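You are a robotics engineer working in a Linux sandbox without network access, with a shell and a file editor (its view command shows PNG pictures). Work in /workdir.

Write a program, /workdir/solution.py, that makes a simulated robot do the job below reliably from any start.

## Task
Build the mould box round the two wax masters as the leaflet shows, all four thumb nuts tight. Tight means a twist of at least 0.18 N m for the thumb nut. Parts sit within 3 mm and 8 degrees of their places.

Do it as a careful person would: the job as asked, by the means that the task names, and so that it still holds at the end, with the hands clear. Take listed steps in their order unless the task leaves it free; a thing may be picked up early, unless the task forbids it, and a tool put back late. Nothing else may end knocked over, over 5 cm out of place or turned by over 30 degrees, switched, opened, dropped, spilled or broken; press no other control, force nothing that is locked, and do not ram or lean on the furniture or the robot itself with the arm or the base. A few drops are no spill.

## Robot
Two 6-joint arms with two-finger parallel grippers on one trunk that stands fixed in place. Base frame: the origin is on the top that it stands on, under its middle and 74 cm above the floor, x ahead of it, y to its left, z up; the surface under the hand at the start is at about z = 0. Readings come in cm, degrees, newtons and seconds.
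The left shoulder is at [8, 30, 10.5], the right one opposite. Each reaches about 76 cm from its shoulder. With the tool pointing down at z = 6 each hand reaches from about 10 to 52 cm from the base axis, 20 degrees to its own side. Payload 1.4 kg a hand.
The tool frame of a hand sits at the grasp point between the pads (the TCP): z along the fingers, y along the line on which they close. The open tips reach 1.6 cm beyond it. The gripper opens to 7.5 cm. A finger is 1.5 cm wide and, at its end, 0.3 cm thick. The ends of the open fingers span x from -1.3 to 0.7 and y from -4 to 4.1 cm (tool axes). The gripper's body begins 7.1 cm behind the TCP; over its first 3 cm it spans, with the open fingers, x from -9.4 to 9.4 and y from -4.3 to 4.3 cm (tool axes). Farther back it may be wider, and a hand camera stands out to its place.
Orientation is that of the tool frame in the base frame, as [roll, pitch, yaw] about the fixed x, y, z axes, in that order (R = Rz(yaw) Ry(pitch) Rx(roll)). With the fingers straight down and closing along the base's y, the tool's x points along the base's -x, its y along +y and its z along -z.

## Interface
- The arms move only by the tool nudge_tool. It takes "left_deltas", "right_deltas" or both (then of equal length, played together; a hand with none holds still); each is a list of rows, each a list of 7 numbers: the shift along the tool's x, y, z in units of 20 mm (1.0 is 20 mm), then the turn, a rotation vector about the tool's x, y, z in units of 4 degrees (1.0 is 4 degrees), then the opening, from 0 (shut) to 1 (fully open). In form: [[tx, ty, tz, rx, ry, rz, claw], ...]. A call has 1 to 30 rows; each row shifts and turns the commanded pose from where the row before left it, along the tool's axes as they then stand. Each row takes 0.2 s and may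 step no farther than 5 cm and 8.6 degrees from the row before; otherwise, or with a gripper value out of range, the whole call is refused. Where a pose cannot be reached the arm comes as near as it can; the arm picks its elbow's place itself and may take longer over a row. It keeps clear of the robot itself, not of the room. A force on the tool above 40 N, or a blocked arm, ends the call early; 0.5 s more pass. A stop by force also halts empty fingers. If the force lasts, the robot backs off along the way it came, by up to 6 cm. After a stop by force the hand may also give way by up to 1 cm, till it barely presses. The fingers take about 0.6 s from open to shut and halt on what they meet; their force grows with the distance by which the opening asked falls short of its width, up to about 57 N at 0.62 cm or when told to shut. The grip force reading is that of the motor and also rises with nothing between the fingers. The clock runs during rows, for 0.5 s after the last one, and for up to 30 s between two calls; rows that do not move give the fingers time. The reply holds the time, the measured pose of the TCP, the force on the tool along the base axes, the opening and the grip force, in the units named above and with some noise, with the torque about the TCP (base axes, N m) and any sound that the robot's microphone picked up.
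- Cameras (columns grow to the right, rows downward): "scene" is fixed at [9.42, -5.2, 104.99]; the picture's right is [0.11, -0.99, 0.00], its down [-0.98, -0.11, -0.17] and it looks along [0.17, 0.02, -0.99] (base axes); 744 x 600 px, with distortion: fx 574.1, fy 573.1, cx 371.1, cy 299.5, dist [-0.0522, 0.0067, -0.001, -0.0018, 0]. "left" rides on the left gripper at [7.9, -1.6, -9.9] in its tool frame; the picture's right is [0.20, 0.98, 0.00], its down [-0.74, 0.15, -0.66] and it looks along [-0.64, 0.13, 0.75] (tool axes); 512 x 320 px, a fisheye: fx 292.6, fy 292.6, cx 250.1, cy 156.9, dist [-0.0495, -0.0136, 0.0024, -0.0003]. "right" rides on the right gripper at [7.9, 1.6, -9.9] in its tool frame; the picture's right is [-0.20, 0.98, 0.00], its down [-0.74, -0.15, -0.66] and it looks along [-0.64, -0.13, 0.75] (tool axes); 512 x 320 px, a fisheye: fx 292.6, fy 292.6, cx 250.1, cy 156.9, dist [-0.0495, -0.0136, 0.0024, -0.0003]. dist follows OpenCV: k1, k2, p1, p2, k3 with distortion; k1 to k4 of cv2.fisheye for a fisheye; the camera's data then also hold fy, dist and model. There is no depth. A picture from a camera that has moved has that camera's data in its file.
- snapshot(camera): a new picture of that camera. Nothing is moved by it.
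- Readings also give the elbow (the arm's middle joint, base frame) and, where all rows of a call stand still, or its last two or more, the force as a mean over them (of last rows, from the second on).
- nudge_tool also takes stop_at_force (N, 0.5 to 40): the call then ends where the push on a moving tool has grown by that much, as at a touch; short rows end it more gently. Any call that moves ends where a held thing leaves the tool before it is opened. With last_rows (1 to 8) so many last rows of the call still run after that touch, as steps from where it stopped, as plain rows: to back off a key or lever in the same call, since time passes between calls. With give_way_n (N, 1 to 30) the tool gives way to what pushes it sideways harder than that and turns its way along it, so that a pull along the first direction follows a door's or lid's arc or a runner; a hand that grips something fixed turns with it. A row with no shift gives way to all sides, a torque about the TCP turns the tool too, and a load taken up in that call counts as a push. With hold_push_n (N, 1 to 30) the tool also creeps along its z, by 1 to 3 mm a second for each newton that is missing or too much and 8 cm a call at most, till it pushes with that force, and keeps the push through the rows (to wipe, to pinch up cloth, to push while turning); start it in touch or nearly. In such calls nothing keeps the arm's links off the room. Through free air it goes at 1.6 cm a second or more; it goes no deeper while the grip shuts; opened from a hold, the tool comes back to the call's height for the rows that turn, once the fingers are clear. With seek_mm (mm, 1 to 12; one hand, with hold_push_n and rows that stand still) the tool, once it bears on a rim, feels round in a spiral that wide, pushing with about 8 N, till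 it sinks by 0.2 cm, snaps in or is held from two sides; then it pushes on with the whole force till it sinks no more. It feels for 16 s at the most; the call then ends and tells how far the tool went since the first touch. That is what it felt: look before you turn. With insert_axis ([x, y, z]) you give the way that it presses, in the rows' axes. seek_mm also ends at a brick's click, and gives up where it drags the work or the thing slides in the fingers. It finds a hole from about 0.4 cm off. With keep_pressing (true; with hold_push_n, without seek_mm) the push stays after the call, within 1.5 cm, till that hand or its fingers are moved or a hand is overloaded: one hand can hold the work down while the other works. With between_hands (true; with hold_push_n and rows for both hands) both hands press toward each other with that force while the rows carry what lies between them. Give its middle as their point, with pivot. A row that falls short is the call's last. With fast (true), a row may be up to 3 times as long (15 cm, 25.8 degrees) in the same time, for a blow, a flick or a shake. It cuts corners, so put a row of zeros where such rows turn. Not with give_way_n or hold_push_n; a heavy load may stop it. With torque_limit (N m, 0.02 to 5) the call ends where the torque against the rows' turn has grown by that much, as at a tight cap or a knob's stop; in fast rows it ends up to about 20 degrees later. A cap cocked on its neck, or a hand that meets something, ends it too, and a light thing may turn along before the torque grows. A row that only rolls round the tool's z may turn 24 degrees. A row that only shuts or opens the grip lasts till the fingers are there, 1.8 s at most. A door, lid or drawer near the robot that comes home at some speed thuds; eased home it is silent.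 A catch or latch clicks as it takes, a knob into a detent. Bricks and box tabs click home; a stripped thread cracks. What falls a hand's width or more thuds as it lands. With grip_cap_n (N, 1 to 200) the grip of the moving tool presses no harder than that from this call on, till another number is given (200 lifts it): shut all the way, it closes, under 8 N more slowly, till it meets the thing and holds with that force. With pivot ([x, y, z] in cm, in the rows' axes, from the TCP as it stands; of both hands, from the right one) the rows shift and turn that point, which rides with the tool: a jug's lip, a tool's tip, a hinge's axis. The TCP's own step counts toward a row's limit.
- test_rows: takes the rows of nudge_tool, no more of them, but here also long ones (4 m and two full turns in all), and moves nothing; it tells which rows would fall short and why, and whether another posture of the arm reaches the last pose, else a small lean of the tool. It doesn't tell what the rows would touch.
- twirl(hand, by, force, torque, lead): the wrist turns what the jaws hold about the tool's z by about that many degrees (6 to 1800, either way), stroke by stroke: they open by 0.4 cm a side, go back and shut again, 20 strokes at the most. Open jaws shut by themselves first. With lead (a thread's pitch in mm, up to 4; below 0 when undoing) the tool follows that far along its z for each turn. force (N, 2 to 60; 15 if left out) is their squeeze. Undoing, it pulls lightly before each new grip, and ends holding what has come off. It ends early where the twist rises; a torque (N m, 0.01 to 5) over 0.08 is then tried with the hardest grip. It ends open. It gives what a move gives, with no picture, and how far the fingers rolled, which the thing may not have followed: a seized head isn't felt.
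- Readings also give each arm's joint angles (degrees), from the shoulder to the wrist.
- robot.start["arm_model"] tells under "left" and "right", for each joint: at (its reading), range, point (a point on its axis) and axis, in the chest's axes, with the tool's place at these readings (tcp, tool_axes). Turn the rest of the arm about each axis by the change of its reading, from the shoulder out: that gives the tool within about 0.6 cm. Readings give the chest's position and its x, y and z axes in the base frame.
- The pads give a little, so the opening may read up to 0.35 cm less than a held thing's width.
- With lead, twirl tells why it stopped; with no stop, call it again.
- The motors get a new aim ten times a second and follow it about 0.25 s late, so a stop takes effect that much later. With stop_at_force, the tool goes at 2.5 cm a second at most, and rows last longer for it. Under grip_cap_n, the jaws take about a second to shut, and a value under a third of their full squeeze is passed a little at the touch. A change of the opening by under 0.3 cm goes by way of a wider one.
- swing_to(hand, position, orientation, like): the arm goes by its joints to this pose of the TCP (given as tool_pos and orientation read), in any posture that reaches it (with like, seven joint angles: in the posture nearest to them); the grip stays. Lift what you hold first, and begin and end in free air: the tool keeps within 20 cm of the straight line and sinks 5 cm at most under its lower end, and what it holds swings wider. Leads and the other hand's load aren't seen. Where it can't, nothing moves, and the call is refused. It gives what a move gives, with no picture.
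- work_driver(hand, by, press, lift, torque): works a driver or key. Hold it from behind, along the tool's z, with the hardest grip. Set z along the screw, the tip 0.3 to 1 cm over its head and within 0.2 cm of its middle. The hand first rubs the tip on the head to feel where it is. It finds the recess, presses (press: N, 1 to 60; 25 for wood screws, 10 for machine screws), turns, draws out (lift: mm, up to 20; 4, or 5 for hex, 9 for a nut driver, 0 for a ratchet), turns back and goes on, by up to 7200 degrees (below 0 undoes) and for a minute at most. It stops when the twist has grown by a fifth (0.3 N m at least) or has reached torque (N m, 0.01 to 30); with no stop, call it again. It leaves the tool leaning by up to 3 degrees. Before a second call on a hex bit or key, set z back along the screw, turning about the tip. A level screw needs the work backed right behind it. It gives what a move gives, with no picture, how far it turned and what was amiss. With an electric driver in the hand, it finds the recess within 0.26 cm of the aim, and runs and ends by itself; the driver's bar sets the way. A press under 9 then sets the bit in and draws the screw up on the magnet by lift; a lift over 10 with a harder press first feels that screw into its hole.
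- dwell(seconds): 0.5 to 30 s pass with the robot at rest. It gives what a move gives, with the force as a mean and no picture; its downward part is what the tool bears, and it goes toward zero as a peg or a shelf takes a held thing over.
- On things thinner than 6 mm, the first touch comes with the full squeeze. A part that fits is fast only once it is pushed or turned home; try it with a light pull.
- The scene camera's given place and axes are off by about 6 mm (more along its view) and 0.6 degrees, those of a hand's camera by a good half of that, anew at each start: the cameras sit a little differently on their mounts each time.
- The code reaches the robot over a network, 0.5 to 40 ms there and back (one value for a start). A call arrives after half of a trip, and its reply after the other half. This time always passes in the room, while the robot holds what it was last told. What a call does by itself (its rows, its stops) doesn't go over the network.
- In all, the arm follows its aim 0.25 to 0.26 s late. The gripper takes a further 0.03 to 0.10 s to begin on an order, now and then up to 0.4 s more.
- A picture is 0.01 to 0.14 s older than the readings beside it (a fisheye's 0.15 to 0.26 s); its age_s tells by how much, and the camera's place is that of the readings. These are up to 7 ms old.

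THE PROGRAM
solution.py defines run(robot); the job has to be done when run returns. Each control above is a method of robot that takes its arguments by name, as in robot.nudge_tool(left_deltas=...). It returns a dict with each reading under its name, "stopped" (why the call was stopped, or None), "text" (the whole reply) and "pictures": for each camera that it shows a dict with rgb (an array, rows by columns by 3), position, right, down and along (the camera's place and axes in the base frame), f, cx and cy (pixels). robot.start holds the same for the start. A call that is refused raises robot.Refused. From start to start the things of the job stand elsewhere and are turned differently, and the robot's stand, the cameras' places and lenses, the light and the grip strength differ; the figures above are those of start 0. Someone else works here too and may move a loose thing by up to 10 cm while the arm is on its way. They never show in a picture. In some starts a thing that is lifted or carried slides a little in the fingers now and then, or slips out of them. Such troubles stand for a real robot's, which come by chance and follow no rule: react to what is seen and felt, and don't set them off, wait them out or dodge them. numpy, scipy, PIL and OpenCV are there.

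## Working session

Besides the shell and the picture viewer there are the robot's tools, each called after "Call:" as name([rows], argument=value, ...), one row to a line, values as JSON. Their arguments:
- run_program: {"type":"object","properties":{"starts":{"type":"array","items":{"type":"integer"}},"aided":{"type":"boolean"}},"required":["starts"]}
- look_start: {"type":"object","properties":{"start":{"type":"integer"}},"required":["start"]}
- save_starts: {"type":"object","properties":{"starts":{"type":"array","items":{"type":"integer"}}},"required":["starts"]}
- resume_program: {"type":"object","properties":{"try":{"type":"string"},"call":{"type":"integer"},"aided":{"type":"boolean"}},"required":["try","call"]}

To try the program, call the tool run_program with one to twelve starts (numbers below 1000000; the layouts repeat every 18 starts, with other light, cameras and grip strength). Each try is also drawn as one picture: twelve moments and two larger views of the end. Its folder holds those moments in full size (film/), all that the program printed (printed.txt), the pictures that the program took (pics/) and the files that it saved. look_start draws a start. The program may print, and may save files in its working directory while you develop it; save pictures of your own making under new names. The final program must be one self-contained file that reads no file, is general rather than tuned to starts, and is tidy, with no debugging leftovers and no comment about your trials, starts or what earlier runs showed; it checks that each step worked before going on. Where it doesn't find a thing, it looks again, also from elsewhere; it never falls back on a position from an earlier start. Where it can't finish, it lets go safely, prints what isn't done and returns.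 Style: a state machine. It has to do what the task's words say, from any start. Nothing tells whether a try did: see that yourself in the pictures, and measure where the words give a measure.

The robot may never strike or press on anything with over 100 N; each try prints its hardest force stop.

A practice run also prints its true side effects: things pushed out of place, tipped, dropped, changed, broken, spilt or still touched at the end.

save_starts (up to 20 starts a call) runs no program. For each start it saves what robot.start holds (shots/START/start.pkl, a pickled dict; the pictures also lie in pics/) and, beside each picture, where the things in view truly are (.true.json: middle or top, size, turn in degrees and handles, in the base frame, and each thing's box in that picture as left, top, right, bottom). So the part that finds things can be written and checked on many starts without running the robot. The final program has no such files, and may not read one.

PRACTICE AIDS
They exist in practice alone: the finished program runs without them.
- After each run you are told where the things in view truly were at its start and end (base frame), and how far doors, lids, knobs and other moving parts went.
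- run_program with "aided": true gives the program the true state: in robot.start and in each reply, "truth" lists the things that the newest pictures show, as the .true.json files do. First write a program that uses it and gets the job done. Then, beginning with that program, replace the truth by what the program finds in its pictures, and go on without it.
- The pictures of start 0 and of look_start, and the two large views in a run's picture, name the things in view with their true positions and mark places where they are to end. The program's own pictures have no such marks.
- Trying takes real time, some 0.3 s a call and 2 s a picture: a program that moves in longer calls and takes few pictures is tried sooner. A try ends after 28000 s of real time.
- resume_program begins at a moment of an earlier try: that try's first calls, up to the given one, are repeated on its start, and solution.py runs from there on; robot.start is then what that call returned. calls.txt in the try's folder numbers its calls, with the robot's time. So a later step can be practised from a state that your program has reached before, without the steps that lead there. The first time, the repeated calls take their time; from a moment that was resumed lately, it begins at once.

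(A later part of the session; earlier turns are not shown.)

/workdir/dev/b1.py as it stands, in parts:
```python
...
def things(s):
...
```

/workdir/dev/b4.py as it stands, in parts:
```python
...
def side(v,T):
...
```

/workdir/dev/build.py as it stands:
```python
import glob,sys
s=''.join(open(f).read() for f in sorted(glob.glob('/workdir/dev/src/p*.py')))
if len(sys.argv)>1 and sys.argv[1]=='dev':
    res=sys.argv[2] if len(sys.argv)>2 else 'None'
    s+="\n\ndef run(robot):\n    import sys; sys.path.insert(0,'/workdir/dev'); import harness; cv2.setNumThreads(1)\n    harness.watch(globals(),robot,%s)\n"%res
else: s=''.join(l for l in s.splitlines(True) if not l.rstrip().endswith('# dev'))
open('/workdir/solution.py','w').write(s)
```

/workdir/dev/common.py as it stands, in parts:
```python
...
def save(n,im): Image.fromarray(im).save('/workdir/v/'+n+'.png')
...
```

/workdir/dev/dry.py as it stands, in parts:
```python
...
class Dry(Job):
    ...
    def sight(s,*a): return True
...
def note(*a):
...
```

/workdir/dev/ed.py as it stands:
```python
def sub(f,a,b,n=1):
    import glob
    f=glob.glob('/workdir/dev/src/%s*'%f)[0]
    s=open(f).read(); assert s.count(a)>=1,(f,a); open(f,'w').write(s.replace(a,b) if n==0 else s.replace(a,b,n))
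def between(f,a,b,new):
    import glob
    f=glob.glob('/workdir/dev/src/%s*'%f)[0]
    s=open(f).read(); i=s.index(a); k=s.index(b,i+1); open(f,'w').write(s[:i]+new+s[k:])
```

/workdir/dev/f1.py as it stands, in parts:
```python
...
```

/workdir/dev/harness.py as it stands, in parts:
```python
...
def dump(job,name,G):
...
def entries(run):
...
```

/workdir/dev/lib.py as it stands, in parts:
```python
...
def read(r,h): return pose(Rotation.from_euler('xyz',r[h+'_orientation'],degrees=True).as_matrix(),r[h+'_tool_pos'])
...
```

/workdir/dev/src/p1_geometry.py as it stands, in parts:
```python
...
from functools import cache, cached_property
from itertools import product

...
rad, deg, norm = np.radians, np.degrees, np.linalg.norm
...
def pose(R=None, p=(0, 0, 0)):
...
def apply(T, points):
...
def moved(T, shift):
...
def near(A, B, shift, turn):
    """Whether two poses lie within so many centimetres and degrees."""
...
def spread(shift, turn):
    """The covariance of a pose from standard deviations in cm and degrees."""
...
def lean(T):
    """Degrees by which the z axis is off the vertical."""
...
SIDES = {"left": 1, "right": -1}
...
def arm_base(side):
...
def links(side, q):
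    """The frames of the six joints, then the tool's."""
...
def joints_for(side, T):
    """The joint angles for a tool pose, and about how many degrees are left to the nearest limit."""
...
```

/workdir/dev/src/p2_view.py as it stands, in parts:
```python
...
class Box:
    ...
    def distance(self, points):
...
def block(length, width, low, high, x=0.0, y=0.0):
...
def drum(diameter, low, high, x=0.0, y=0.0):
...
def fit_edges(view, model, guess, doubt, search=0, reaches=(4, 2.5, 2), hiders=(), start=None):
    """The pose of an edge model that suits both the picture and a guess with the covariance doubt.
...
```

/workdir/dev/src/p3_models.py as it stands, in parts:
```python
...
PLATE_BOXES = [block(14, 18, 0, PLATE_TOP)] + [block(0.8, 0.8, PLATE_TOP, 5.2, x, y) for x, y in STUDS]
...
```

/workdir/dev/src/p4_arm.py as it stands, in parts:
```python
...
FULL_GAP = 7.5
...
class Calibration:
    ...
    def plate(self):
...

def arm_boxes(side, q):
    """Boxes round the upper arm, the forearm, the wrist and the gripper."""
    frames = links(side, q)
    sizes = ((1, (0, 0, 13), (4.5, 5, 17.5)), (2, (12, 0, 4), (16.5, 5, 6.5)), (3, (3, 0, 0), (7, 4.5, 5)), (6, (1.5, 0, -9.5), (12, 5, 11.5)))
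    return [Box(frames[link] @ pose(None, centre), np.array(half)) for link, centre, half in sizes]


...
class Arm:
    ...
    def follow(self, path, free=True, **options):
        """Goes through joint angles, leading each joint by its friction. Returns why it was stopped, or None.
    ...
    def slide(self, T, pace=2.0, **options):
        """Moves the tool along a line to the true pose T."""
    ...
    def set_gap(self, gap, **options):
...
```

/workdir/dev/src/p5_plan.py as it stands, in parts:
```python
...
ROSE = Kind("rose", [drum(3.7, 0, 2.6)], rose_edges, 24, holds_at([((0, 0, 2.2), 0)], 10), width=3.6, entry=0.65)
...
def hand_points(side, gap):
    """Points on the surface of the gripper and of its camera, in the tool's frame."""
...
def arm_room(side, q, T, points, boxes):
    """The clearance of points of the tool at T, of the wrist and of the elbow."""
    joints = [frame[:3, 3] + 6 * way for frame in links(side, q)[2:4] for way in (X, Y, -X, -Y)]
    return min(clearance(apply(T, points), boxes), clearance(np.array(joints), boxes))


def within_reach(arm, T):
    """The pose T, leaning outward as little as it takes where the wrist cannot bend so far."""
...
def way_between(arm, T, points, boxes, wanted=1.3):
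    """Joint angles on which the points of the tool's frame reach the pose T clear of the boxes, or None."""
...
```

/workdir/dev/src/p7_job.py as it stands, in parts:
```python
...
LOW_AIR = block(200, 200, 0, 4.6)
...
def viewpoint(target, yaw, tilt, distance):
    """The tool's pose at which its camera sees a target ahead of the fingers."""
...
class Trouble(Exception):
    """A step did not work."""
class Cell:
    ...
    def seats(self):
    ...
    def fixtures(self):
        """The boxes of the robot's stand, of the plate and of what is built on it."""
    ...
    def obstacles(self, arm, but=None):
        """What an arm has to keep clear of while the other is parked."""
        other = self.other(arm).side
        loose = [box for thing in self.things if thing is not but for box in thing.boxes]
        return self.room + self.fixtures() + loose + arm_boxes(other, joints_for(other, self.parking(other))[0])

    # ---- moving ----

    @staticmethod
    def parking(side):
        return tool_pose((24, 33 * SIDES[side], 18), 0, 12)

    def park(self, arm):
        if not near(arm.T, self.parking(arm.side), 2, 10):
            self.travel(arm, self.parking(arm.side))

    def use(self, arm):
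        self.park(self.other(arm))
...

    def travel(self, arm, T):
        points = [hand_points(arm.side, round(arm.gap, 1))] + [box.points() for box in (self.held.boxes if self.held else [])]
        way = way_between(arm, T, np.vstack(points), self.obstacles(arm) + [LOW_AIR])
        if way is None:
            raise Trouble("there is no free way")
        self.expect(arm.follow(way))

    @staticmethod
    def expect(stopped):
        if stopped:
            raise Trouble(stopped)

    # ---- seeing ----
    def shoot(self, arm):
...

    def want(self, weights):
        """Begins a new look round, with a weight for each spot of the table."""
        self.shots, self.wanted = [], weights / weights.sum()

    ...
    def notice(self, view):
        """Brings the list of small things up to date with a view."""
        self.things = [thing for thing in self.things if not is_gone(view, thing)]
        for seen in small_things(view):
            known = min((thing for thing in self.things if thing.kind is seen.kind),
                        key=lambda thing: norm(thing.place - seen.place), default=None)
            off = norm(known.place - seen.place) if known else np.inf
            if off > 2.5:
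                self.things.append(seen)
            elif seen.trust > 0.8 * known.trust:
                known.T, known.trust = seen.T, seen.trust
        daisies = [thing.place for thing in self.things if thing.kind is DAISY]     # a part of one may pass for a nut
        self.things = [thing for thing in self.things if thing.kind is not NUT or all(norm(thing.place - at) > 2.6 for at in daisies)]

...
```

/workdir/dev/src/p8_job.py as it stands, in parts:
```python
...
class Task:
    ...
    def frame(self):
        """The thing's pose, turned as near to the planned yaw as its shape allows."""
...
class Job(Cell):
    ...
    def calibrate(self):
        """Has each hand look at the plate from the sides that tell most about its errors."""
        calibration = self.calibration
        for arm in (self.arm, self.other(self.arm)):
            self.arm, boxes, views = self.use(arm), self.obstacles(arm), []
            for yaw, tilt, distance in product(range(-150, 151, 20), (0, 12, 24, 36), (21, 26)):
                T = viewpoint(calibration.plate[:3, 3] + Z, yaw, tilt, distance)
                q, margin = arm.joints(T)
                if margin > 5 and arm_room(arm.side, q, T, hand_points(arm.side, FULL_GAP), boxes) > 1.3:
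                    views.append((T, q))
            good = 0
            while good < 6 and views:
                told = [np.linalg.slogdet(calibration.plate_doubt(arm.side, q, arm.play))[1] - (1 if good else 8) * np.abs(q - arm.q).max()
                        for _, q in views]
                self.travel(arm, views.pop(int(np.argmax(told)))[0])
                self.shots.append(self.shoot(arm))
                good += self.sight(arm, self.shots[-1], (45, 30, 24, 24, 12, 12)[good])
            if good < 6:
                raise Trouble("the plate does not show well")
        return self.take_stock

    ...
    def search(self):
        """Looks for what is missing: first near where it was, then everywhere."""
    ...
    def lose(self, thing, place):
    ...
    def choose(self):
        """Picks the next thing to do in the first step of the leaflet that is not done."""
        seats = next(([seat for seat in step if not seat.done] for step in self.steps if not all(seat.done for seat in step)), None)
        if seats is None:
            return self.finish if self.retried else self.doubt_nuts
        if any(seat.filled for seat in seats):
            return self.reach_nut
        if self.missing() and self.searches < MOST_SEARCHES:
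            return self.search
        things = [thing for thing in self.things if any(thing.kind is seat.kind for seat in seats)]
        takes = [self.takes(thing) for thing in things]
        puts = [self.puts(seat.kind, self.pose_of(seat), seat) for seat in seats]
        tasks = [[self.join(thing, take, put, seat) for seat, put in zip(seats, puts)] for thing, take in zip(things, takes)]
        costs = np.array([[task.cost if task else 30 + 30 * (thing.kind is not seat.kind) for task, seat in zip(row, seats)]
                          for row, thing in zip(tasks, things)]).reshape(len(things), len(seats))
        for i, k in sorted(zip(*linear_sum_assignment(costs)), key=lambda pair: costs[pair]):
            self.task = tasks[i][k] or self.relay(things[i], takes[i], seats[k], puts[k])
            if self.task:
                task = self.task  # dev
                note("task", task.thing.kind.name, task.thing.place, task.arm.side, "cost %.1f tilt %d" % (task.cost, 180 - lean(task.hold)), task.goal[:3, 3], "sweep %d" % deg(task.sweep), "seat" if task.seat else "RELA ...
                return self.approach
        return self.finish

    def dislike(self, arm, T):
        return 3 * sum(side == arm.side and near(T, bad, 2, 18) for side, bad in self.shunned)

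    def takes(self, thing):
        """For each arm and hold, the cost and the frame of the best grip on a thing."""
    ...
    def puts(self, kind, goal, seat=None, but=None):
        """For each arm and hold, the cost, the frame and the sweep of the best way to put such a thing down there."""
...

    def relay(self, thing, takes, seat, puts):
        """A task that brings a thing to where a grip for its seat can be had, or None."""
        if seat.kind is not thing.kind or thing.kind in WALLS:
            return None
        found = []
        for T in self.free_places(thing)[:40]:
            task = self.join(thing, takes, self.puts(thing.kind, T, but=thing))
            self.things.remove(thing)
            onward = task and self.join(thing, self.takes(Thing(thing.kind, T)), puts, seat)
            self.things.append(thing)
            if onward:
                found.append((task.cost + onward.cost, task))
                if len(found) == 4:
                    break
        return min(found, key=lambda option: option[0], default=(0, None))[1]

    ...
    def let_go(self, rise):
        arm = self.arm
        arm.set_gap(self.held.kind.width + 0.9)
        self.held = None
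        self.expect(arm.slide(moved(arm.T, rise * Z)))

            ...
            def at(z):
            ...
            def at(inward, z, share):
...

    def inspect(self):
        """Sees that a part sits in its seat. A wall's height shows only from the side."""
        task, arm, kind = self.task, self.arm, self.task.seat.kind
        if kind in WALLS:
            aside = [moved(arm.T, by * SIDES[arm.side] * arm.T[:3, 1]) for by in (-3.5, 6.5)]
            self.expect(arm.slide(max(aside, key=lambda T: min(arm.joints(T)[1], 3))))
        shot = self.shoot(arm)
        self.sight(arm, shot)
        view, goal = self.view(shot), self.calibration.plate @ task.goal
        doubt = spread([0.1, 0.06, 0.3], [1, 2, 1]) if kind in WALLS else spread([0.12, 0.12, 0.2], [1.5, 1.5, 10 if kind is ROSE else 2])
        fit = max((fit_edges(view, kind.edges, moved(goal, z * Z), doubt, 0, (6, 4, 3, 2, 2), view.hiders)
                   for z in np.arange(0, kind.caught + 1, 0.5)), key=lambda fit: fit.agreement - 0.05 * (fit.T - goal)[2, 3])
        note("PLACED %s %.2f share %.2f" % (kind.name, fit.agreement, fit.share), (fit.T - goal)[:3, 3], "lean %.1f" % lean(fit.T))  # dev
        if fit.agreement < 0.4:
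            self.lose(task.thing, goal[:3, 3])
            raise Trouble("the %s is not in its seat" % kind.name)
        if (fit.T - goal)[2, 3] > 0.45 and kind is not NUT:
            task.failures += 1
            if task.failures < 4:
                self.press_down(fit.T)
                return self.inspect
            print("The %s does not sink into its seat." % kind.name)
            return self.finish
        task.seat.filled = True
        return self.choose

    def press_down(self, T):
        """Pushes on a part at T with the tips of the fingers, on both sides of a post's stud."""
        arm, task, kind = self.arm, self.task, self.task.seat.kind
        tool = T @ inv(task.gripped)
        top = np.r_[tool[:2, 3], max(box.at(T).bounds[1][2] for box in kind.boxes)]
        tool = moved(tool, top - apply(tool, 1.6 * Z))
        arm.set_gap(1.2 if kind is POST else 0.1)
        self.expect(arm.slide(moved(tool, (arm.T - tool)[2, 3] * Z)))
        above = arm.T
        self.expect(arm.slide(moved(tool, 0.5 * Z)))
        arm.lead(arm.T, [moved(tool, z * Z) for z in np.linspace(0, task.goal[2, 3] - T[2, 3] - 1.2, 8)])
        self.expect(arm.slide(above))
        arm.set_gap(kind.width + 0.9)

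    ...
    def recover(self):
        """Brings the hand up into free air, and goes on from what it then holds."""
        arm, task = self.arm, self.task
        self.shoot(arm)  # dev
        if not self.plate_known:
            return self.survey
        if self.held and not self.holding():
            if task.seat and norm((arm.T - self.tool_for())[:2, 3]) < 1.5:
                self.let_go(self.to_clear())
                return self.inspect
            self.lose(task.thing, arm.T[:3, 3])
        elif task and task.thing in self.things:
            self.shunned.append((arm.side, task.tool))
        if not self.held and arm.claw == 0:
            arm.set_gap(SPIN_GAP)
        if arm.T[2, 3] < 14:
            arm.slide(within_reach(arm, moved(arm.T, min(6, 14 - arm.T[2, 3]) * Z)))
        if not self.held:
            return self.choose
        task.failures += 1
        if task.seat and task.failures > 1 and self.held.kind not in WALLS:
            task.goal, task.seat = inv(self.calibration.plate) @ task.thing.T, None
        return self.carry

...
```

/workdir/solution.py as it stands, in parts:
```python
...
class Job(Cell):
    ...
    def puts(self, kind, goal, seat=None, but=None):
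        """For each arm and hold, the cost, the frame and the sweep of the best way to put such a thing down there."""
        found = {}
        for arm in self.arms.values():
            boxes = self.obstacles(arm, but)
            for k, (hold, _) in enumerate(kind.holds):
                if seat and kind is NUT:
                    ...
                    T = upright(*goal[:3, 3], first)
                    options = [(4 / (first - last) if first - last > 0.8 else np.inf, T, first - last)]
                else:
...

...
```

```bash
cd /workdir/dev; awk '$1>=122 && $1<=152' ../runs/026_start24/trace.txt | cut -c1-130 | grep -v "==" | head -24; awk '$1>=586 && $1<=599' ../runs/026_start24/trace.txt | cut -c1-130 | grep -v "==" | head -12; cat tr.py | head -20; python3 tr.py 026_start24 122 130 post | head -12;  python3 sl3.py 026 | head -20
```

```text
123 locate 0.84 share 1.00 level 0.15 z 0.10 lean 0.0 [-0.09  0.05  0.09]
124 gap 2.11 off [ 0.05 -0.   -0.1 ]
125   >> stopped in row 10 (left hand): the held thing left the tool; the commanded pose is now the measured one
125 TROUBLE stopped in row 10 (left hand): the held thing left the tool; the commanded pose is now the measured one
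131 task post [21.04 14.67 -0.  ] left cost 1.7 tilt 10 [-4.   6.   1.6] sweep 0 seat
134 locate 0.89 share 1.00 level 0.15 z -0.00 lean 0.0 [ 0. -0. -0.]
138 locate 0.84 share 0.95 level 0.15 z 0.12 lean 0.0 [0.02 0.07 0.13]
140 gap 2.11 off [ 0.05 -0.   -0.1 ]
142   in hand 0.19 share 0.59 [ 0.23 -0.01  0.02] [ 0.02  0.52 -0.04] gap 2.08
142   in hand 0.73 share 0.80 [-0.62 -0.01  1.51] [ -0.23 -19.91  -0.06] gap 2.08
142 SLID
142 TROUBLE there is no free way
144 TROUBLE there is no free way
148   in hand 0.63 share 0.80 [-0.01  0.02  0.01] [-0.17  0.   -0.22] gap 2.08
148   in hand 0.69 share 0.70 [-0.67 -0.02 -0.35] [ 0.11 -9.54 -0.15] gap 2.08
150    at [ 0.1  -0.04  0.06] lean 0.2 [1.1, 0.2, 5.6] gap 2.08
152 task post [21.11 14.68  0.12] left cost 1.8 tilt 10 [4.  6.  1.6] sweep 0 seat
587 gap 2.41 off [ 0.01 -0.09 -0.02]
589   in hand 0.12 share 0.57 [ 0.13 -0.01  0.11] [-0.01  0.04  0.  ] gap 2.41
589   in hand 0.92 share 0.68 [ 0.36 -0.    0.87] [-0.11  3.23  0.03] gap 2.41
589 SLID
589 TROUBLE there is no free way
591 TROUBLE there is no free way
595   in hand 0.93 share 0.68 [-0.01  0.    0.01] [-0.09 -0.31  0.02] gap 2.41
595   in hand 0.94 share 0.68 [-0.02  0.    0.  ] [-0.09 -1.33  0.02] gap 2.41
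597    at [-0.14  0.03  0.03] lean 0.1 [0.3, 0.8, 2.6] gap 2.41
599 task nut [50.61 38.35  0.13] left cost 2.5 tilt 10 [4.  6.  7.7] sweep 210 seat
import harness,sys,numpy as np
np.set_printoptions(precision=2,suppress=True,linewidth=200)
run,a,b,name=sys.argv[1],int(sys.argv[2]),int(sys.argv[3]),sys.argv[4]
last=None
for e in harness.entries(run):
    if a<=e['n']<=b:
        s=[(t['centre'],t['yaw'],t['tilt']) for t in e['r'].get('truth',[]) if name in t['name']]
        new=[x for x in s if last is None or x not in last]; last=s
        h=[k for k in ('left','right') if k+'_deltas' in e['args']] or [e['args'].get('camera')]
        h=h[0]; r=e['r']
        print(e['n'],e['state'],e['call'][:4],h,new,r.get(h+'_tool_pos',''),r.get(h+'_ft_force',''),r.get(h+'_finger_gap',''))
122 grip nudg left [([12.7, -2.1, 2.3], -62.0, 0), ([22.2, 14.5, 2.3], 43.0, 0), ([52.2, -11.7, 2.3], -147.0, 0), ([48.0, 17.6, 2.3], -128.0, 0)] [22.11, 13.63, 3.69] [0.7, -0.1, 0.3] 4.22
123 grip snap left []   
124 grip nudg left [] [22.12, 13.64, 3.58] [0.3, 0.2, 0.2] 2.11
125 lift nudg left [([22.0, 14.7, 2.3], 43.0, 0)] [21.54, 14.38, 10.12] [-0.2, -0.1, -0.3] 0.0
126 recover snap left []   
127 recover nudg left [] [21.55, 14.39, 10.12] [0.4, 0.0, -0.3] 3.89
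128 recover nudg left [] [21.6, 14.46, 13.99] [0.2, -0.1, -1.3] 3.89
129 search nudg left [] [21.59, 14.45, 14.08] [0.6, 0.3, 0.1] 7.49
130 search nudg left [] [20.98, 17.56, 15.2] [0.4, -0.4, 0.6] 7.49
026_start18 post 217 lift [ 0.13  0.02 -1.52] at plate vs gripped [0. 0. 0.] tilt 19 from [45.4, 30.2]
026_start19 post 204 lift [-0.14 -0.06 -0.89] at plate vs gripped [-0.25 -0.08 -0.79] tilt 19 from [19.2, 17.1]
026_start24 post 125 lift [ 0.42 -0.42 -6.51] at plate vs gripped [0. 0. 0.] tilt 9 from [22.2, 14.5]
026_start24 post 141 lift [ 0.07 -0.14 -1.6 ] at plate vs gripped [0. 0. 0.] tilt 10 from [22.1, 14.8]
026_start24 nut 588 lift [-0.06  0.07 -1.08] at plate vs gripped [0. 0. 0.] tilt 10 from [51.7, 38.5]
```

```bash
cd /workdir/dev; cat > h6.py <<'E'
from f3 import *
import re
def axis_points(side,q):
    F=links(side,q); return np.vstack([apply(F[2],[(x,0,6) for x in np.linspace(4,24.5,12)]),apply(F[3],[(x,0,0) for x in (0,3.7,7.4)])])
rows=[]
for run in sorted(glob.glob('/workdir/runs/02[2346]_*')):
    run=os.path.basename(run); T={}; best={}
    for e in harness.entries(run):
        r=e['r']
        if 'left_tool_pos' not in r or 'right_tool_pos' not in r: continue
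        T={h:read(r,h) for h in SIDES}; q={h:joints_for(h,T[h])[0] for h in SIDES}
        h=[k for k in SIDES if k+'_deltas' in e['args']]
        if not h: continue
        h=h[0]; o=[k for k in SIDES if k!=h][0]; P=apply(T[h],hand_points(h,round(r[h+'_finger_gap'],1))); A=axis_points(h,q[h])
        d=(norm(A[:,:2],axis=1).min(),norm(P[:,:2],axis=1).min(),min(b.distance(P).min() for b in arm_boxes(o,q[o])),min(b.distance(A).min() for b in arm_boxes(o,q[o])),drum(8,0,12,6,30*SIDES[o]).distance(P).min())
        m=re.search(r'would meet ([^;]*);',r['text'])
        if m: print(run,e['n'],h,m.group(1),'fore-pole %.1f hand-pole %.1f hand-other %.1f fore-other %.1f hand-ped %.1f'%d,deg(q[h]).round())
        else: rows.append(d)
print(np.sort(np.array(rows),axis=0)[[0,3,10,30,100]])
E
python3 h6.py | cut -c1-190
```

```text
026_start11 134 right the robot's body fore-pole 6.7 hand-pole 11.2 hand-other 0.2 fore-other 9.2 hand-ped 1.7 [ 89.  40. -25.  63.   9. -42.]
026_start11 223 right the robot's body fore-pole 8.1 hand-pole 7.4 hand-other 1.5 fore-other 10.0 hand-ped 4.3 [ 86.  39. -27.  65.  -4.  46.]
026_start11 227 right the other arm fore-pole 8.1 hand-pole 8.5 hand-other 1.6 fore-other 10.4 hand-ped 6.9 [ 86.  42. -55.  80.  -5.  46.]
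026_start11 230 right the other arm fore-pole 8.1 hand-pole 8.5 hand-other 1.6 fore-other 10.4 hand-ped 6.9 [ 86.  42. -55.  80.  -5.  46.]
026_start11 235 right the robot's body fore-pole 8.1 hand-pole 10.2 hand-other 3.8 fore-other 10.4 hand-ped 5.8 [ 86.  39. -26.  67.  -7.  66.]
026_start18 688 right the robot's body fore-pole 12.9 hand-pole 16.5 hand-other 1.0 fore-other 12.9 hand-ped 3.4 [ 76.  34.  -1.  17.  24. -31.]
026_start9 486 right the robot's body fore-pole 7.6 hand-pole 5.8 hand-other 0.8 fore-other 8.8 hand-ped 2.3 [ 87.  43. -25.  61.   0.  -1.]
026_start9 490 right the other arm fore-pole 5.2 hand-pole 10.4 hand-other 0.7 fore-other 8.9 hand-ped 4.5 [ 91.  42. -37.  77.  -0. -51.]
026_start9 494 right the other arm fore-pole 5.4 hand-pole 7.7 hand-other 0.9 fore-other 12.2 hand-ped 9.3 [ 91.  29. -35.  66.   0. -49.]
026_start9 499 right the other arm fore-pole 7.3 hand-pole 10.6 hand-other 0.9 fore-other 8.8 hand-ped 2.3 [ 88.  43. -23.  60.   4. -25.]
026_start9 505 right the robot's body fore-pole 4.6 hand-pole 8.7 hand-other 5.6 fore-other 10.3 hand-ped 6.6 [ 93.  40. -17.  66.  -1. -96.]
026_start9 514 right the robot's body fore-pole 4.7 hand-pole 11.2 hand-other 3.1 fore-other 9.0 hand-ped 5.8 [ 93.  43. -27.  72.  -1. -78.]
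[[ 4.69  4.28 -0.35  6.78  2.58]
 [ 4.72  5.12 -0.16  6.92  2.68]
 [ 5.27  5.34  0.2   8.83  3.04]
 [ 7.15  5.58  1.5  10.09  4.51]
 [10.74  6.45  3.55 12.32  9.72]]
```

```bash
cd /workdir/dev; python3 - <<'E'
from PIL import Image
import numpy as np
a=Image.open('/workdir/runs/026_start11/film.png'); print(a.size)
import glob; f=sorted(glob.glob('/workdir/runs/026_start11/film/*')); print(f[:3],len(f)); print(Image.open(f[2]).size)
Image.open(f[2]).convert('RGB').save('/workdir/v/a.png')
E
python3 - <<'E'
import sys; sys.path.insert(0,'/workdir/dev')
import harness
for run,n in (('026_start11',134),('026_start11',235),('026_start18',688),('026_start9',490)):
    e=[e for e in harness.entries(run) if e['n']==n][0]; print([l for l in e['r']['text'].split('\n') if 'reach' in l][0][:420], e['r']['right_tool_pos'],e['r']['right_elbow'])
E
```

```text
(1280, 1000)
['/workdir/runs/026_start11/film/00_0s.png', '/workdir/runs/026_start11/film/01_39s.png', '/workdir/runs/026_start11/film/02_98s.png'] 12
(640, 400)
right hand out of reach, approached as far as the arm can: row 4 (row 4: the arm would meet the robot's body; short by 0.5 cm and 0.0 degrees) [7.38, 16.02, 5.72] [6.5, -11.02, 30.71]
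right hand out of reach, approached as far as the arm can: row 4 (row 4: the arm would meet the robot's body; short by 1.6 cm and 0.0 degrees) [7.4, 16.17, 6.92] [7.29, -11.49, 30.99]
right hand out of reach, approached as far as the arm can: row 6 (row 6: the arm would meet the robot's body; short by 0.4 cm and 0.0 degrees) [13.85, 22.43, 3.69] [9.9, -13.7, 32.42]
right hand out of reach, approached as far as the arm can: row 11 (row 11: the arm would meet the other arm; short by 0.8 cm and 1.0 degrees) [8.36, 15.13, 9.72] [5.51, -10.29, 29.99]
```

View /workdir/v/a.png

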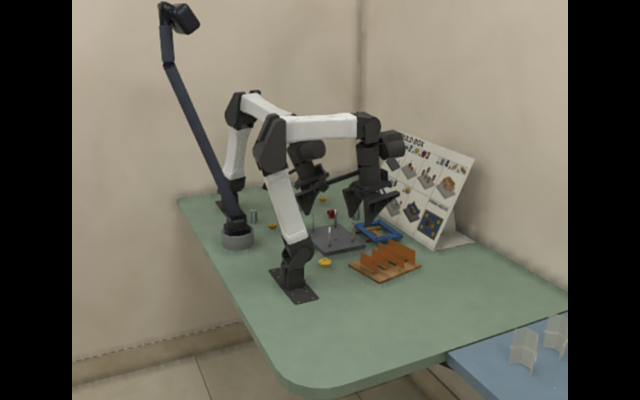

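```bash
cd /workdir/dev; cat > h7.py <<'E'
from f3 import *
import re,pickle
D=[]
for run in sorted(glob.glob('/workdir/runs/02[2346]_*')):
    run=os.path.basename(run)
    for e in harness.entries(run):
        r=e['r']
        if 'left_tool_pos' not in r or 'right_tool_pos' not in r: continue
        h=[k for k in SIDES if k+'_deltas' in e['args']]
        if not h: continue
        h=h[0]; o=[k for k in SIDES if k!=h][0]; m=re.search(r'would meet ([^;]*);',r['text'])
        if read(r,h)[0,3]<22 or m: D.append((run,e['n'],h,read(r,h),read(r,o),r[h+'_finger_gap'],m and m.group(1)))
pickle.dump(D,open('near.pkl','wb'))
own=[];oth=[]
for run,n,h,T,To,gap,m in D:
    P=apply(T,hand_points(h,round(gap,1))); d=[[block(9,20,0,H,6,s*30*SIDES[h]).distance(P).min() for H in (3,6.7,10)] for s in (1,-1)]
    q=joints_for(h,T)[0]
    if m: print(run,n,m,np.round(d[1],1))
    else: own.append(d[0]); oth.append(d[1])
print(np.sort(own,axis=0)[[0,3,10,30]].T,np.sort(oth,axis=0)[[0,3,10,30]].T)
E
python3 h7.py
```

```text
026_start11 134 the robot's body [ 2.2  0.5 -0.6]
026_start11 223 the robot's body [ 3.5  1.1 -0.1]
026_start11 227 the other arm [13.   9.4  6.3]
026_start11 230 the other arm [13.1  9.5  6.3]
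026_start11 235 the robot's body [ 2.9  0.9 -0.1]
026_start18 688 the robot's body [ 0.5 -0.1 -0.8]
026_start9 486 the robot's body [ 2.7  0.8 -0.8]
026_start9 490 the other arm [5.9 3.  1.4]
026_start9 494 the other arm [14.2 10.7  7.6]
026_start9 499 the other arm [ 1.6 -0.2 -1.7]
026_start9 505 the robot's body [2.  0.8 0.4]
026_start9 514 the robot's body [ 2.2  0.9 -0.4]
[[ 0.91  0.96  1.9   3.78]
 [-0.21 -0.1   1.42  2.46]
 [-0.3  -0.21  0.06  1.22]] [[ 0.13  0.61  2.13  4.45]
 [-0.29  0.07  0.42  1.81]
 [-1.79 -1.14 -0.59  1.01]]
```

```bash
cd /workdir/dev; grep -E "TROUBLE|task|PLACED" ../runs/026_start13/trace.txt | cut -c1-120 | head -16; grep -h PLACED ../runs/02[46]_*/trace.txt | awk '{k=$3; a=$4; if($4=="wall") a=$5; print k,a}' | sort -k1,1 -k2,2n | awk '{if($1!=p){printf "\n%s:",$1;c=0}; p=$1; if(c++<7) printf " %s",$2}'; echo; grep -h -B1 "PLACED post 0.[0-5]" ../runs/02[46]_*/trace.txt | cut -c1-100
```

```text
72 task rose [34.28 20.21 -0.02] left cost 2.3 tilt 10 [0.  2.6 1.6] sweep 0 seat
95 PLACED rose 0.85 share 1.00 [-0.01 -0.02  0.04] lean 0.4
95 task daisy [19.52 14.53 -0.02] left cost 2.7 tilt 10 [-0.  -2.6  1.6] sweep 0 seat
124 PLACED daisy 0.92 share 0.88 [ 0.02 -0.06 -0.06] lean 0.4
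124 task post [48.06 30.79 -0.02] left cost 1.7 tilt 10 [-4.   6.   1.6] sweep 0 seat
147 PLACED post 0.92 share 0.93 [0.   0.02 0.04] lean 0.4
147 task post [39.77 40.83  0.02] left cost 1.8 tilt 10 [4.  6.  1.6] sweep 0 seat
177 PLACED post 0.90 share 0.93 [-0.02  0.    0.04] lean 0.4
177 task post [43.15 27.52 -0.05] left cost 1.9 tilt 10 [-4.  -6.   1.6] sweep 0 seat
203 PLACED post 0.76 share 0.93 [-0.02 -0.04  0.12] lean 0.3
203 task post [63.02 29.12  0.01] left cost 4.1 tilt 52 [ 4.  -6.   1.6] sweep 0 seat
235 PLACED post 0.24 share 0.33 [0.02 0.11 1.62] lean 1.5
235 TROUBLE the post is not in its seat
322 task post [35.8  -1.88  0.05] right cost 3.9 tilt 10 [ 4.  -6.   1.6] sweep 0 seat
325 TROUBLE the post is not where it was
330 task post [37.33 -1.68  0.07] right cost 5.9 tilt 10 [ 4.  -6.   1.6] sweep 0 seat

daisy: 0.87 0.88 0.88 0.88 0.88 0.88 0.89
frame: 0.83 0.83 0.85 0.86 0.86 0.86 0.86
long: 0.18 0.96 0.96 0.96 0.96 0.97 0.97
nut: 0.48 0.62 0.65 0.68 0.70 0.73 0.74
post: 0.24 0.76 0.78 0.79 0.82 0.83 0.83
rose: 0.80 0.82 0.85 0.85 0.85 0.85 0.87
short: 0.81 0.83 0.85 0.87 0.89 0.93 0.94
235 sight 0.81 share 0.21 [-0.01 -0.01 -0.02]
235 PLACED post 0.24 share 0.33 [0.02 0.11 1.62] lean 1.5
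```

```bash
cd /workdir/dev; awk '$1>=203 && $1<=236' ../runs/026_start13/trace.txt | cut -c1-110 | grep -v "==" | tail -16; python3 f1.py 026_start13 208 212 222 235
```

```text
215 gap 2.11 off [-0.1  -0.01 -0.11]
217   in hand 0.62 share 0.64 [0.13 0.06 0.12] [-0.13 -0.29  0.51] gap 2.11
217   in hand 0.65 share 0.64 [0.08 0.06 0.16] [-0.19 -2.02  0.55] gap 2.11
219 sight 0.80 share 0.19 [-0.02 -0.07 -0.01]
219   in hand 0.56 share 0.64 [0.16 0.05 0.07] [-0.07 -0.38  0.43] gap 2.11
219   in hand 0.65 share 0.64 [0.01 0.06 0.23] [-0.2  -4.79  0.47] gap 2.11
221 sight 0.80 share 0.22 [ 0.01 -0.02 -0.04]
221   in hand 0.63 share 0.64 [0.18 0.04 0.03] [-0.09 -0.37  0.28] gap 2.11
221   in hand 0.66 share 0.64 [0.14 0.04 0.07] [-0.12 -1.68  0.34] gap 2.11
227    at [-0.07  0.02  7.03] lean 0.1 [0.2, -0.4, 0.1] gap 2.11
230    at [-0.03 -0.    6.55] lean 0.2 [0.8, 0.6, 0.0] gap 2.11
231    at [-0.01 -0.03  6.15] lean 0.4 [0.5, 0.4, -0.6] gap 2.11
232    at [-0.12 -0.03  0.14] lean 0.3 [0.2, -1.7, 1.5] gap 2.11
235 sight 0.81 share 0.21 [-0.01 -0.01 -0.02]
235 PLACED post 0.24 share 0.33 [0.02 0.11 1.62] lean 1.5
235 TROUBLE the post is not in its seat
```

View /workdir/v/a.png

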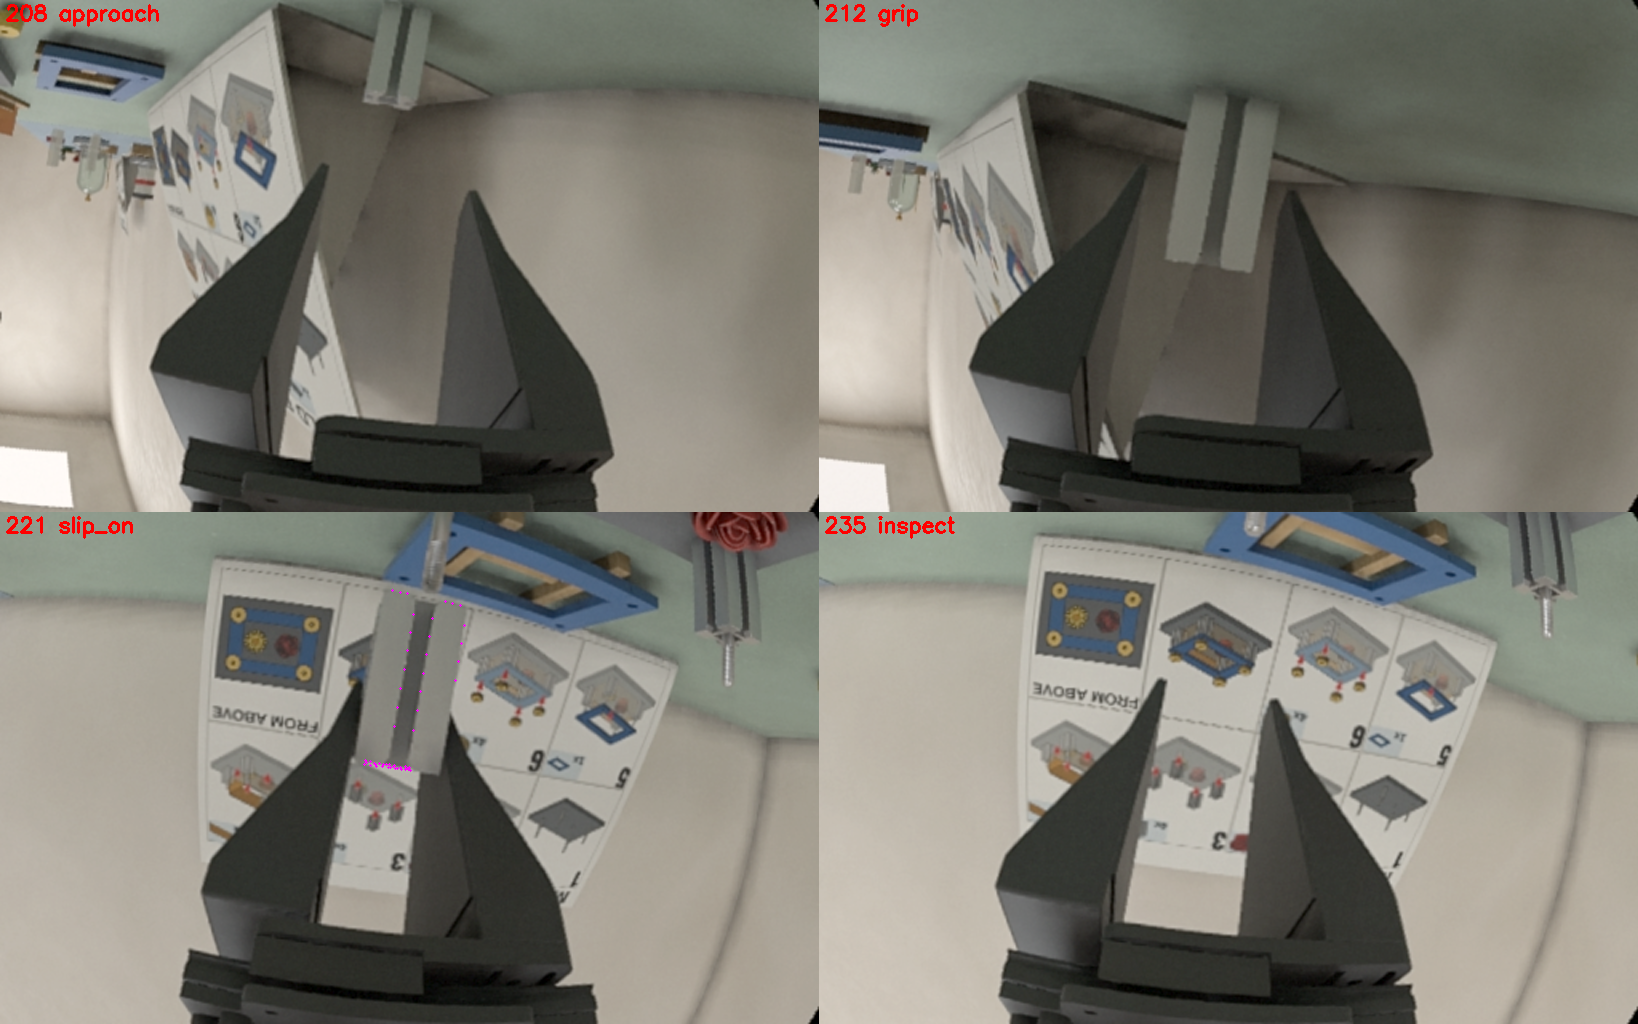

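```bash
cd /workdir/dev; python3 - <<'E'
from ed import *
# A: the robot's own margins round the other arm
sub('p4','''def arm_boxes(side, q):''','''def arm_boxes(side, q, margin=0.0):''')
sub('p4','''np.array(half)) for link''','''np.add(half, margin)) for link''')
sub('p7','''        return self.room + self.fixtures() + loose + arm_boxes(other, joints_for(other, self.parking(other))[0])''',
'''        parked = arm_boxes(other, joints_for(other, self.parking(other))[0], 1.6) + [block(11.6, 22.6, 0, 8, *arm_base(other)[:2])]
        return self.room + self.fixtures() + loose + parked''')
sub('p5','''    """The clearance of points of the tool at T, of the wrist and of the elbow."""
    joints = [frame[:3, 3] + 6 * way for frame in links(side, q)[2:4] for way in (X, Y, -X, -Y)]
''','''    """The clearance of points of the tool at T, of the wrist and of the elbow."""
    joints = [frame[:3, 3] + 6 * way for frame in links(side, q)[2:4] for way in (X, Y, -X, -Y)]
''')
# C: by way of the parking pose
between('p7','    def travel(self','    @staticmethod\n    def expect','''    def travel(self, arm, T):
        """Goes to T through free air, if need be by way of the parking pose."""
        points = [hand_points(arm.side, round(arm.gap, 1))] + [box.points() for box in (self.held.boxes if self.held else [])]
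        way = way_between(arm, T, np.vstack(points), self.obstacles(arm) + [LOW_AIR])
        if way is not None:
            return self.expect(arm.follow(way))
        if self.is_parked(arm) or near(T, self.parking(arm.side), 2, 10) or arm.joints(T)[1] < 0:
            raise Trouble("there is no free way")
        self.park(arm)
        return self.travel(arm, T)

''')
sub('p7','''    def park(self, arm):
        if not near(arm.T, self.parking(arm.side), 2, 10):
''','''    def is_parked(self, arm):
        return near(arm.T, self.parking(arm.side), 2, 10)

    def park(self, arm):
        if not self.is_parked(arm):
''')
# E: viewpoints
sub('p7','''    def want(self, weights):''','''    def viewpoints(self, arm, target):
        """Free poses from which the camera of the open hand sees a target, each with its joint angles."""
        boxes, found = self.obstacles(arm), []
        for yaw, tilt, distance in product(range(-150, 151, 20), (0, 12, 24, 36), (21, 26)):
            T = viewpoint(target, yaw, tilt, distance)
            q, margin = arm.joints(T)
            if margin > 5 and arm_room(arm.side, q, T, hand_points(arm.side, FULL_GAP), boxes) > 1.3:
                found.append((T, q))
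        return found

    def looks_at(self, arm, target, count):
        """Shots of a target, one after another, from near poses at different sides of it."""
        views = self.viewpoints(arm, target)
        while views and count:
            T = min(views, key=lambda view: np.abs(view[1] - arm.q).max())[0]
            views, count = [view for view in views if not near(view[0], T, 100, 45)], count - 1
            self.travel(arm, T)
            arm.set_gap(FULL_GAP)
            yield self.shoot(arm)

    def want(self, weights):''')
between('p8','            self.arm, boxes, views = self.use(arm)','            while good < 6','''            self.arm = self.use(arm)
            views, good = self.viewpoints(arm, calibration.plate[:3, 3] + Z), 0
''')
between('p8','    def inspect(self):','        if (fit.T - goal)[2, 3] > 0.45','''    def fit_seated(self, shot):
        """The pose of the part in or over its seat."""
        kind = self.task.seat.kind
        self.sight(self.arm, shot)
        view, goal = self.view(shot), self.calibration.plate @ self.task.goal
        doubt = spread([0.1, 0.06, 0.3], [1, 2, 1]) if kind in WALLS else spread([0.12, 0.12, 0.2], [1.5, 1.5, 10 if kind is ROSE else 2])
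        fit = max((fit_edges(view, kind.edges, moved(goal, z * Z), doubt, 0, (6, 4, 3, 2, 2), view.hiders)
                   for z in np.arange(0, kind.caught + 1, 0.5)), key=lambda fit: fit.agreement - 0.05 * (fit.T - goal)[2, 3])
        note("PLACED %s %.2f share %.2f" % (kind.name, fit.agreement, fit.share), (fit.T - goal)[:3, 3], "lean %.1f" % lean(fit.T))  # dev
        return fit

    def inspect(self):
        """Sees that a part sits in its seat, if need be from other sides. A wall's height shows only from the side."""
        task, arm, kind = self.task, self.arm, self.task.seat.kind
        goal, task.seat.filled = self.calibration.plate @ task.goal, False
        if kind in WALLS:
            aside = [moved(arm.T, by * SIDES[arm.side] * arm.T[:3, 1]) for by in (-3.5, 6.5)]
            self.expect(arm.slide(max(aside, key=lambda T: min(arm.joints(T)[1], 3))))
        fits = map(self.fit_seated, chain([self.shoot(arm)], self.looks_at(arm, goal[:3, 3] + 2 * Z, 3)))
        fit = next((fit for fit in fits if fit.agreement > 0.5 and fit.share > 0.25), None)
        if fit is None:
            self.lose(task.thing, goal[:3, 3])
            raise Trouble("the %s is not in its seat" % kind.name)
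''')
sub('p8','goal, task.seat.filled = self.calibration.plate @ task.goal, False','goal = self.calibration.plate @ task.goal')
sub('p1','from itertools import product','from itertools import chain, product')
sub('p8','''        self.expect(arm.slide(moved(tool, (arm.T - tool)[2, 3] * Z)))
        above = arm.T
''','''        above = moved(tool, 4 * Z)
        self.travel(arm, above)
''')
# B
sub('p8','''        return 3 * sum(side == arm.side and near(T, bad, 2, 18) for side, bad in self.shunned)''',
'''        """A cost for a pose like those that have led to trouble."""
        return sum(3 * near(T, bad, 2, 18) + near(T, bad, 3, 180) for side, bad in self.shunned if side == arm.side)''')
sub('p8','''            self.task = tasks[i][k] or self.relay(things[i], takes[i], seats[k], puts[k])
''','''            self.task = tasks[i][k]
            if costs[i, k] > 6:
                self.task = self.relay(things[i], takes[i], seats[k], puts[k], costs[i, k]) or self.task
''')
sub('p8','''    def relay(self, thing, takes, seat, puts):
        """A task that brings a thing to where a grip for its seat can be had, or None."""''','''    def relay(self, thing, takes, seat, puts, most):
        """A task that brings a thing to where a grip for its seat can be had, at most at this cost for both; or None."""''')
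sub('p8','''        return min(found, key=lambda option: option[0], default=(0, None))[1]''','''        return min(found + [(most, None)], key=lambda option: option[0])[1]''')
sub('p8','''        self.expect(arm.slide(moved(arm.T, rise * Z)))''','''        self.expect(arm.slide(within_reach(arm, moved(arm.T, rise * Z))))''')
sub('p8','''        elif task and task.thing in self.things:
''','''        elif task and not self.held:
''')
# phantoms on the plate
sub('p7','''            if off > 2.5:
''','''            if PLATE_BOXES[0].at(self.calibration.plate).distance(seen.place) < 0.3:
                continue
            if off > 2.5:
''')
E
timeout 560 python3 dry.py 9 11 18 12 > o1.txt 2>&1 & timeout 560 python3 dry.py 13 16 0 1 > o2.txt 2>&1; wait; cat o1.txt o2.txt | cut -c1-330
```

```text
The mould box is built and its nuts are tight.
9 rL10/2.3 dR10/3.0 pL10/2.1 pL10/1.9 pL10/2.1 pL19/2.3 lR10/2.4 lR19/2.1 sR10/2.6 sL52/5.0 fL19/2.7 nL10/2.8(180) [R0:239] nL10/3.1(210) [L0:239] nL19/3.6(140) [L19:140] nL30/3.9*(0) nL0/2.0(239) [L0:239] [L0:114] [L19:114] [L10:114] | 1022s 446 calls 86 pics cpu 162
The mould box is built and its nuts are tight.
11 rL10/2.5 dR0/3.4 pL10/2.2 pL19/2.5 pR30/2.8 pR10/2.6 lR10/2.2 lR10/2.2 sR10/2.5 sR10/2.6 fR10/2.4 nR0/2.1(239) [R0:239] nL10/3.1(180) [R0:239] nR45/4.3(149) [R0:239] [R0:114] [R0:114] | 819s 361 calls 75 pics cpu 117
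Traceback (most recent call last):
  File "/workdir/dev/dry.py", line 46, in <module>
    out=[]; t0=time.time(); r,j=setup(s)
                                ~~~~~^^^
  File "/workdir/dev/dry.py", line 39, in setup
    r=Fake(load(s)); j=r.job=Dry(r); x,y,ly=PL[s]
           ~~~~^^^
  File "/workdir/dev/common.py", line 4, in load
    d=pickle.load(open(f'/workdir/shots/{s}/start.pkl','rb'))
                  ~~~~^^^^^^^^^^^^^^^^^^^^^^^^^^^^^^^^^^^^^^
FileNotFoundError: [Errno 2] No such file or directory: '/workdir/shots/18/start.pkl'
The mould box is built and its nuts are tight.
13 rL10/2.3 dL10/2.7 pL10/1.8 pL10/1.7 pL10/2.0 pL52/4.2 lR10/2.5 lR19/2.4 sR10/2.8 sR30/3.9 fR30/2.7 nL0/2.4(239) [L0:239] nL10/2.7(200) [L0:239] nL10/2.8(180) [R0:239] nL19/3.9(140) [L19:140] [L10:114] [L0:114] [L0:114] | 991s 434 calls 82 pics cpu 98
The mould box is built and its nuts are tight.
16 rL10/2.3 pL10/1.8 pL10/2.0 pL10/2.1 pL19/2.3 lR19/2.4 lR19/2.2 sR19/2.2 sR30/3.1 fR19/2.3 nL0/2.3(239) [L0:239] nL10/2.7(200) [L0:239] nL10/2.8(180) [R0:239] nL19/3.8(140) [L19:140] [L10:114] [L0:114] [L0:114] | 966s 419 calls 77 pics cpu 95
The mould box is built and its nuts are tight.
0 rL10/2.4 dR10/3.1 pR10/1.8 pR19/2.1 pL10/2.3 pL19/2.2 lR10/2.8 lR19/2.6 sR10/2.6 sR10/2.7 fL19/2.6 nR10/2.8(220) [R0:239] nR0/3.0(239) [R0:239] nL19/4.0(140) [L19:140] nL0/6.0(59) [L10:200] [L10:114] [R0:114] [R0:114] | 987s 437 calls 82 pics cpu 144
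The mould box is built and its nuts are tight.
1 dR10/2.9 rR0/3.6 pR19/2.1 pR19/2.3 pR10/2.3 pR19/2.4 lR10/2.3 lR10/2.3 sR10/2.5 sR10/2.6 fR10/2.5 nR0/2.0(239) [R0:239] nR0/2.3(239) [R0:239] nR30/3.7(160) [R10:200] nL19/4.1(120) [R0:239] [R10:114] [R0:114] [R0:114] | 985s 425 calls 82 pics cpu 93
```

```bash
cd /workdir/runs; for r in 02[346]_*; do awk -v r=$r '/ task nut/{for(i=1;i<=NF;i++) if($i=="sweep") s=$(i+1); k=$NF; n=0} /RETRY/{n++} /PLACED nut/{printf "%s/%d ", s, n}' $r/trace.txt; done; echo; grep -c RETRY 026_*/trace.txt | tr '\n' ' '; cd ../dev; python3 build.py; python3 -m pyflakes ../solution.py 2>&1 | head; grep -n "note(" ../solution.py | head -3; wc -l ../solution.py
```

```text
239/0 230/0 239/0 239/1 180/0 180/0 140/0 239/0 239/0 239/0 119/0 160/0 239/0 239/0 200/0 140/0 239/0 230/0 190/0 160/1 239/0 200/0 200/0 140/0 239/0 200/0 200/0 119/0 140/0 160/0 239/0 239/0 180/0 140/0 239/0 199/0 239/1 140/0 239/0 180/0 200/0 140/0 230/0 160/0 239/0 160/0 239/0 190/0 140/0 220/0 239/0 239/0 160/0 140/0 239/0 239/0 210/0 140/0 239/0 239/0 200/0 180/0 239/0 190/0 230/0 160/2 180/0 
026_start11/trace.txt:0 026_start12/trace.txt:1 026_start13/trace.txt:0 026_start14/trace.txt:0 026_start16/trace.txt:0 026_start17/trace.txt:0 026_start18/trace.txt:0 026_start19/trace.txt:0 026_start24/trace.txt:0 026_start25/trace.txt:0 026_start33/trace.txt:2 026_start9/trace.txt:0 
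python3.13: No module named pyflakes
2053 ../solution.py
```

```bash
cd /workdir/dev; python3 - <<'E'
from ed import *
sub('p8','''options = [(4 / (first - last) if first - last > 0.8 else np.inf, T, first - last)]''','''sweep = first - last
                    options = [(4 / sweep + 8 * max(0, 1.9 - sweep) if sweep > 0.8 else np.inf, T, sweep)]''')
E
python3 build.py; python3 -c "import ast;ast.parse(open('/workdir/solution.py').read())"
```

```text
(no output)
```

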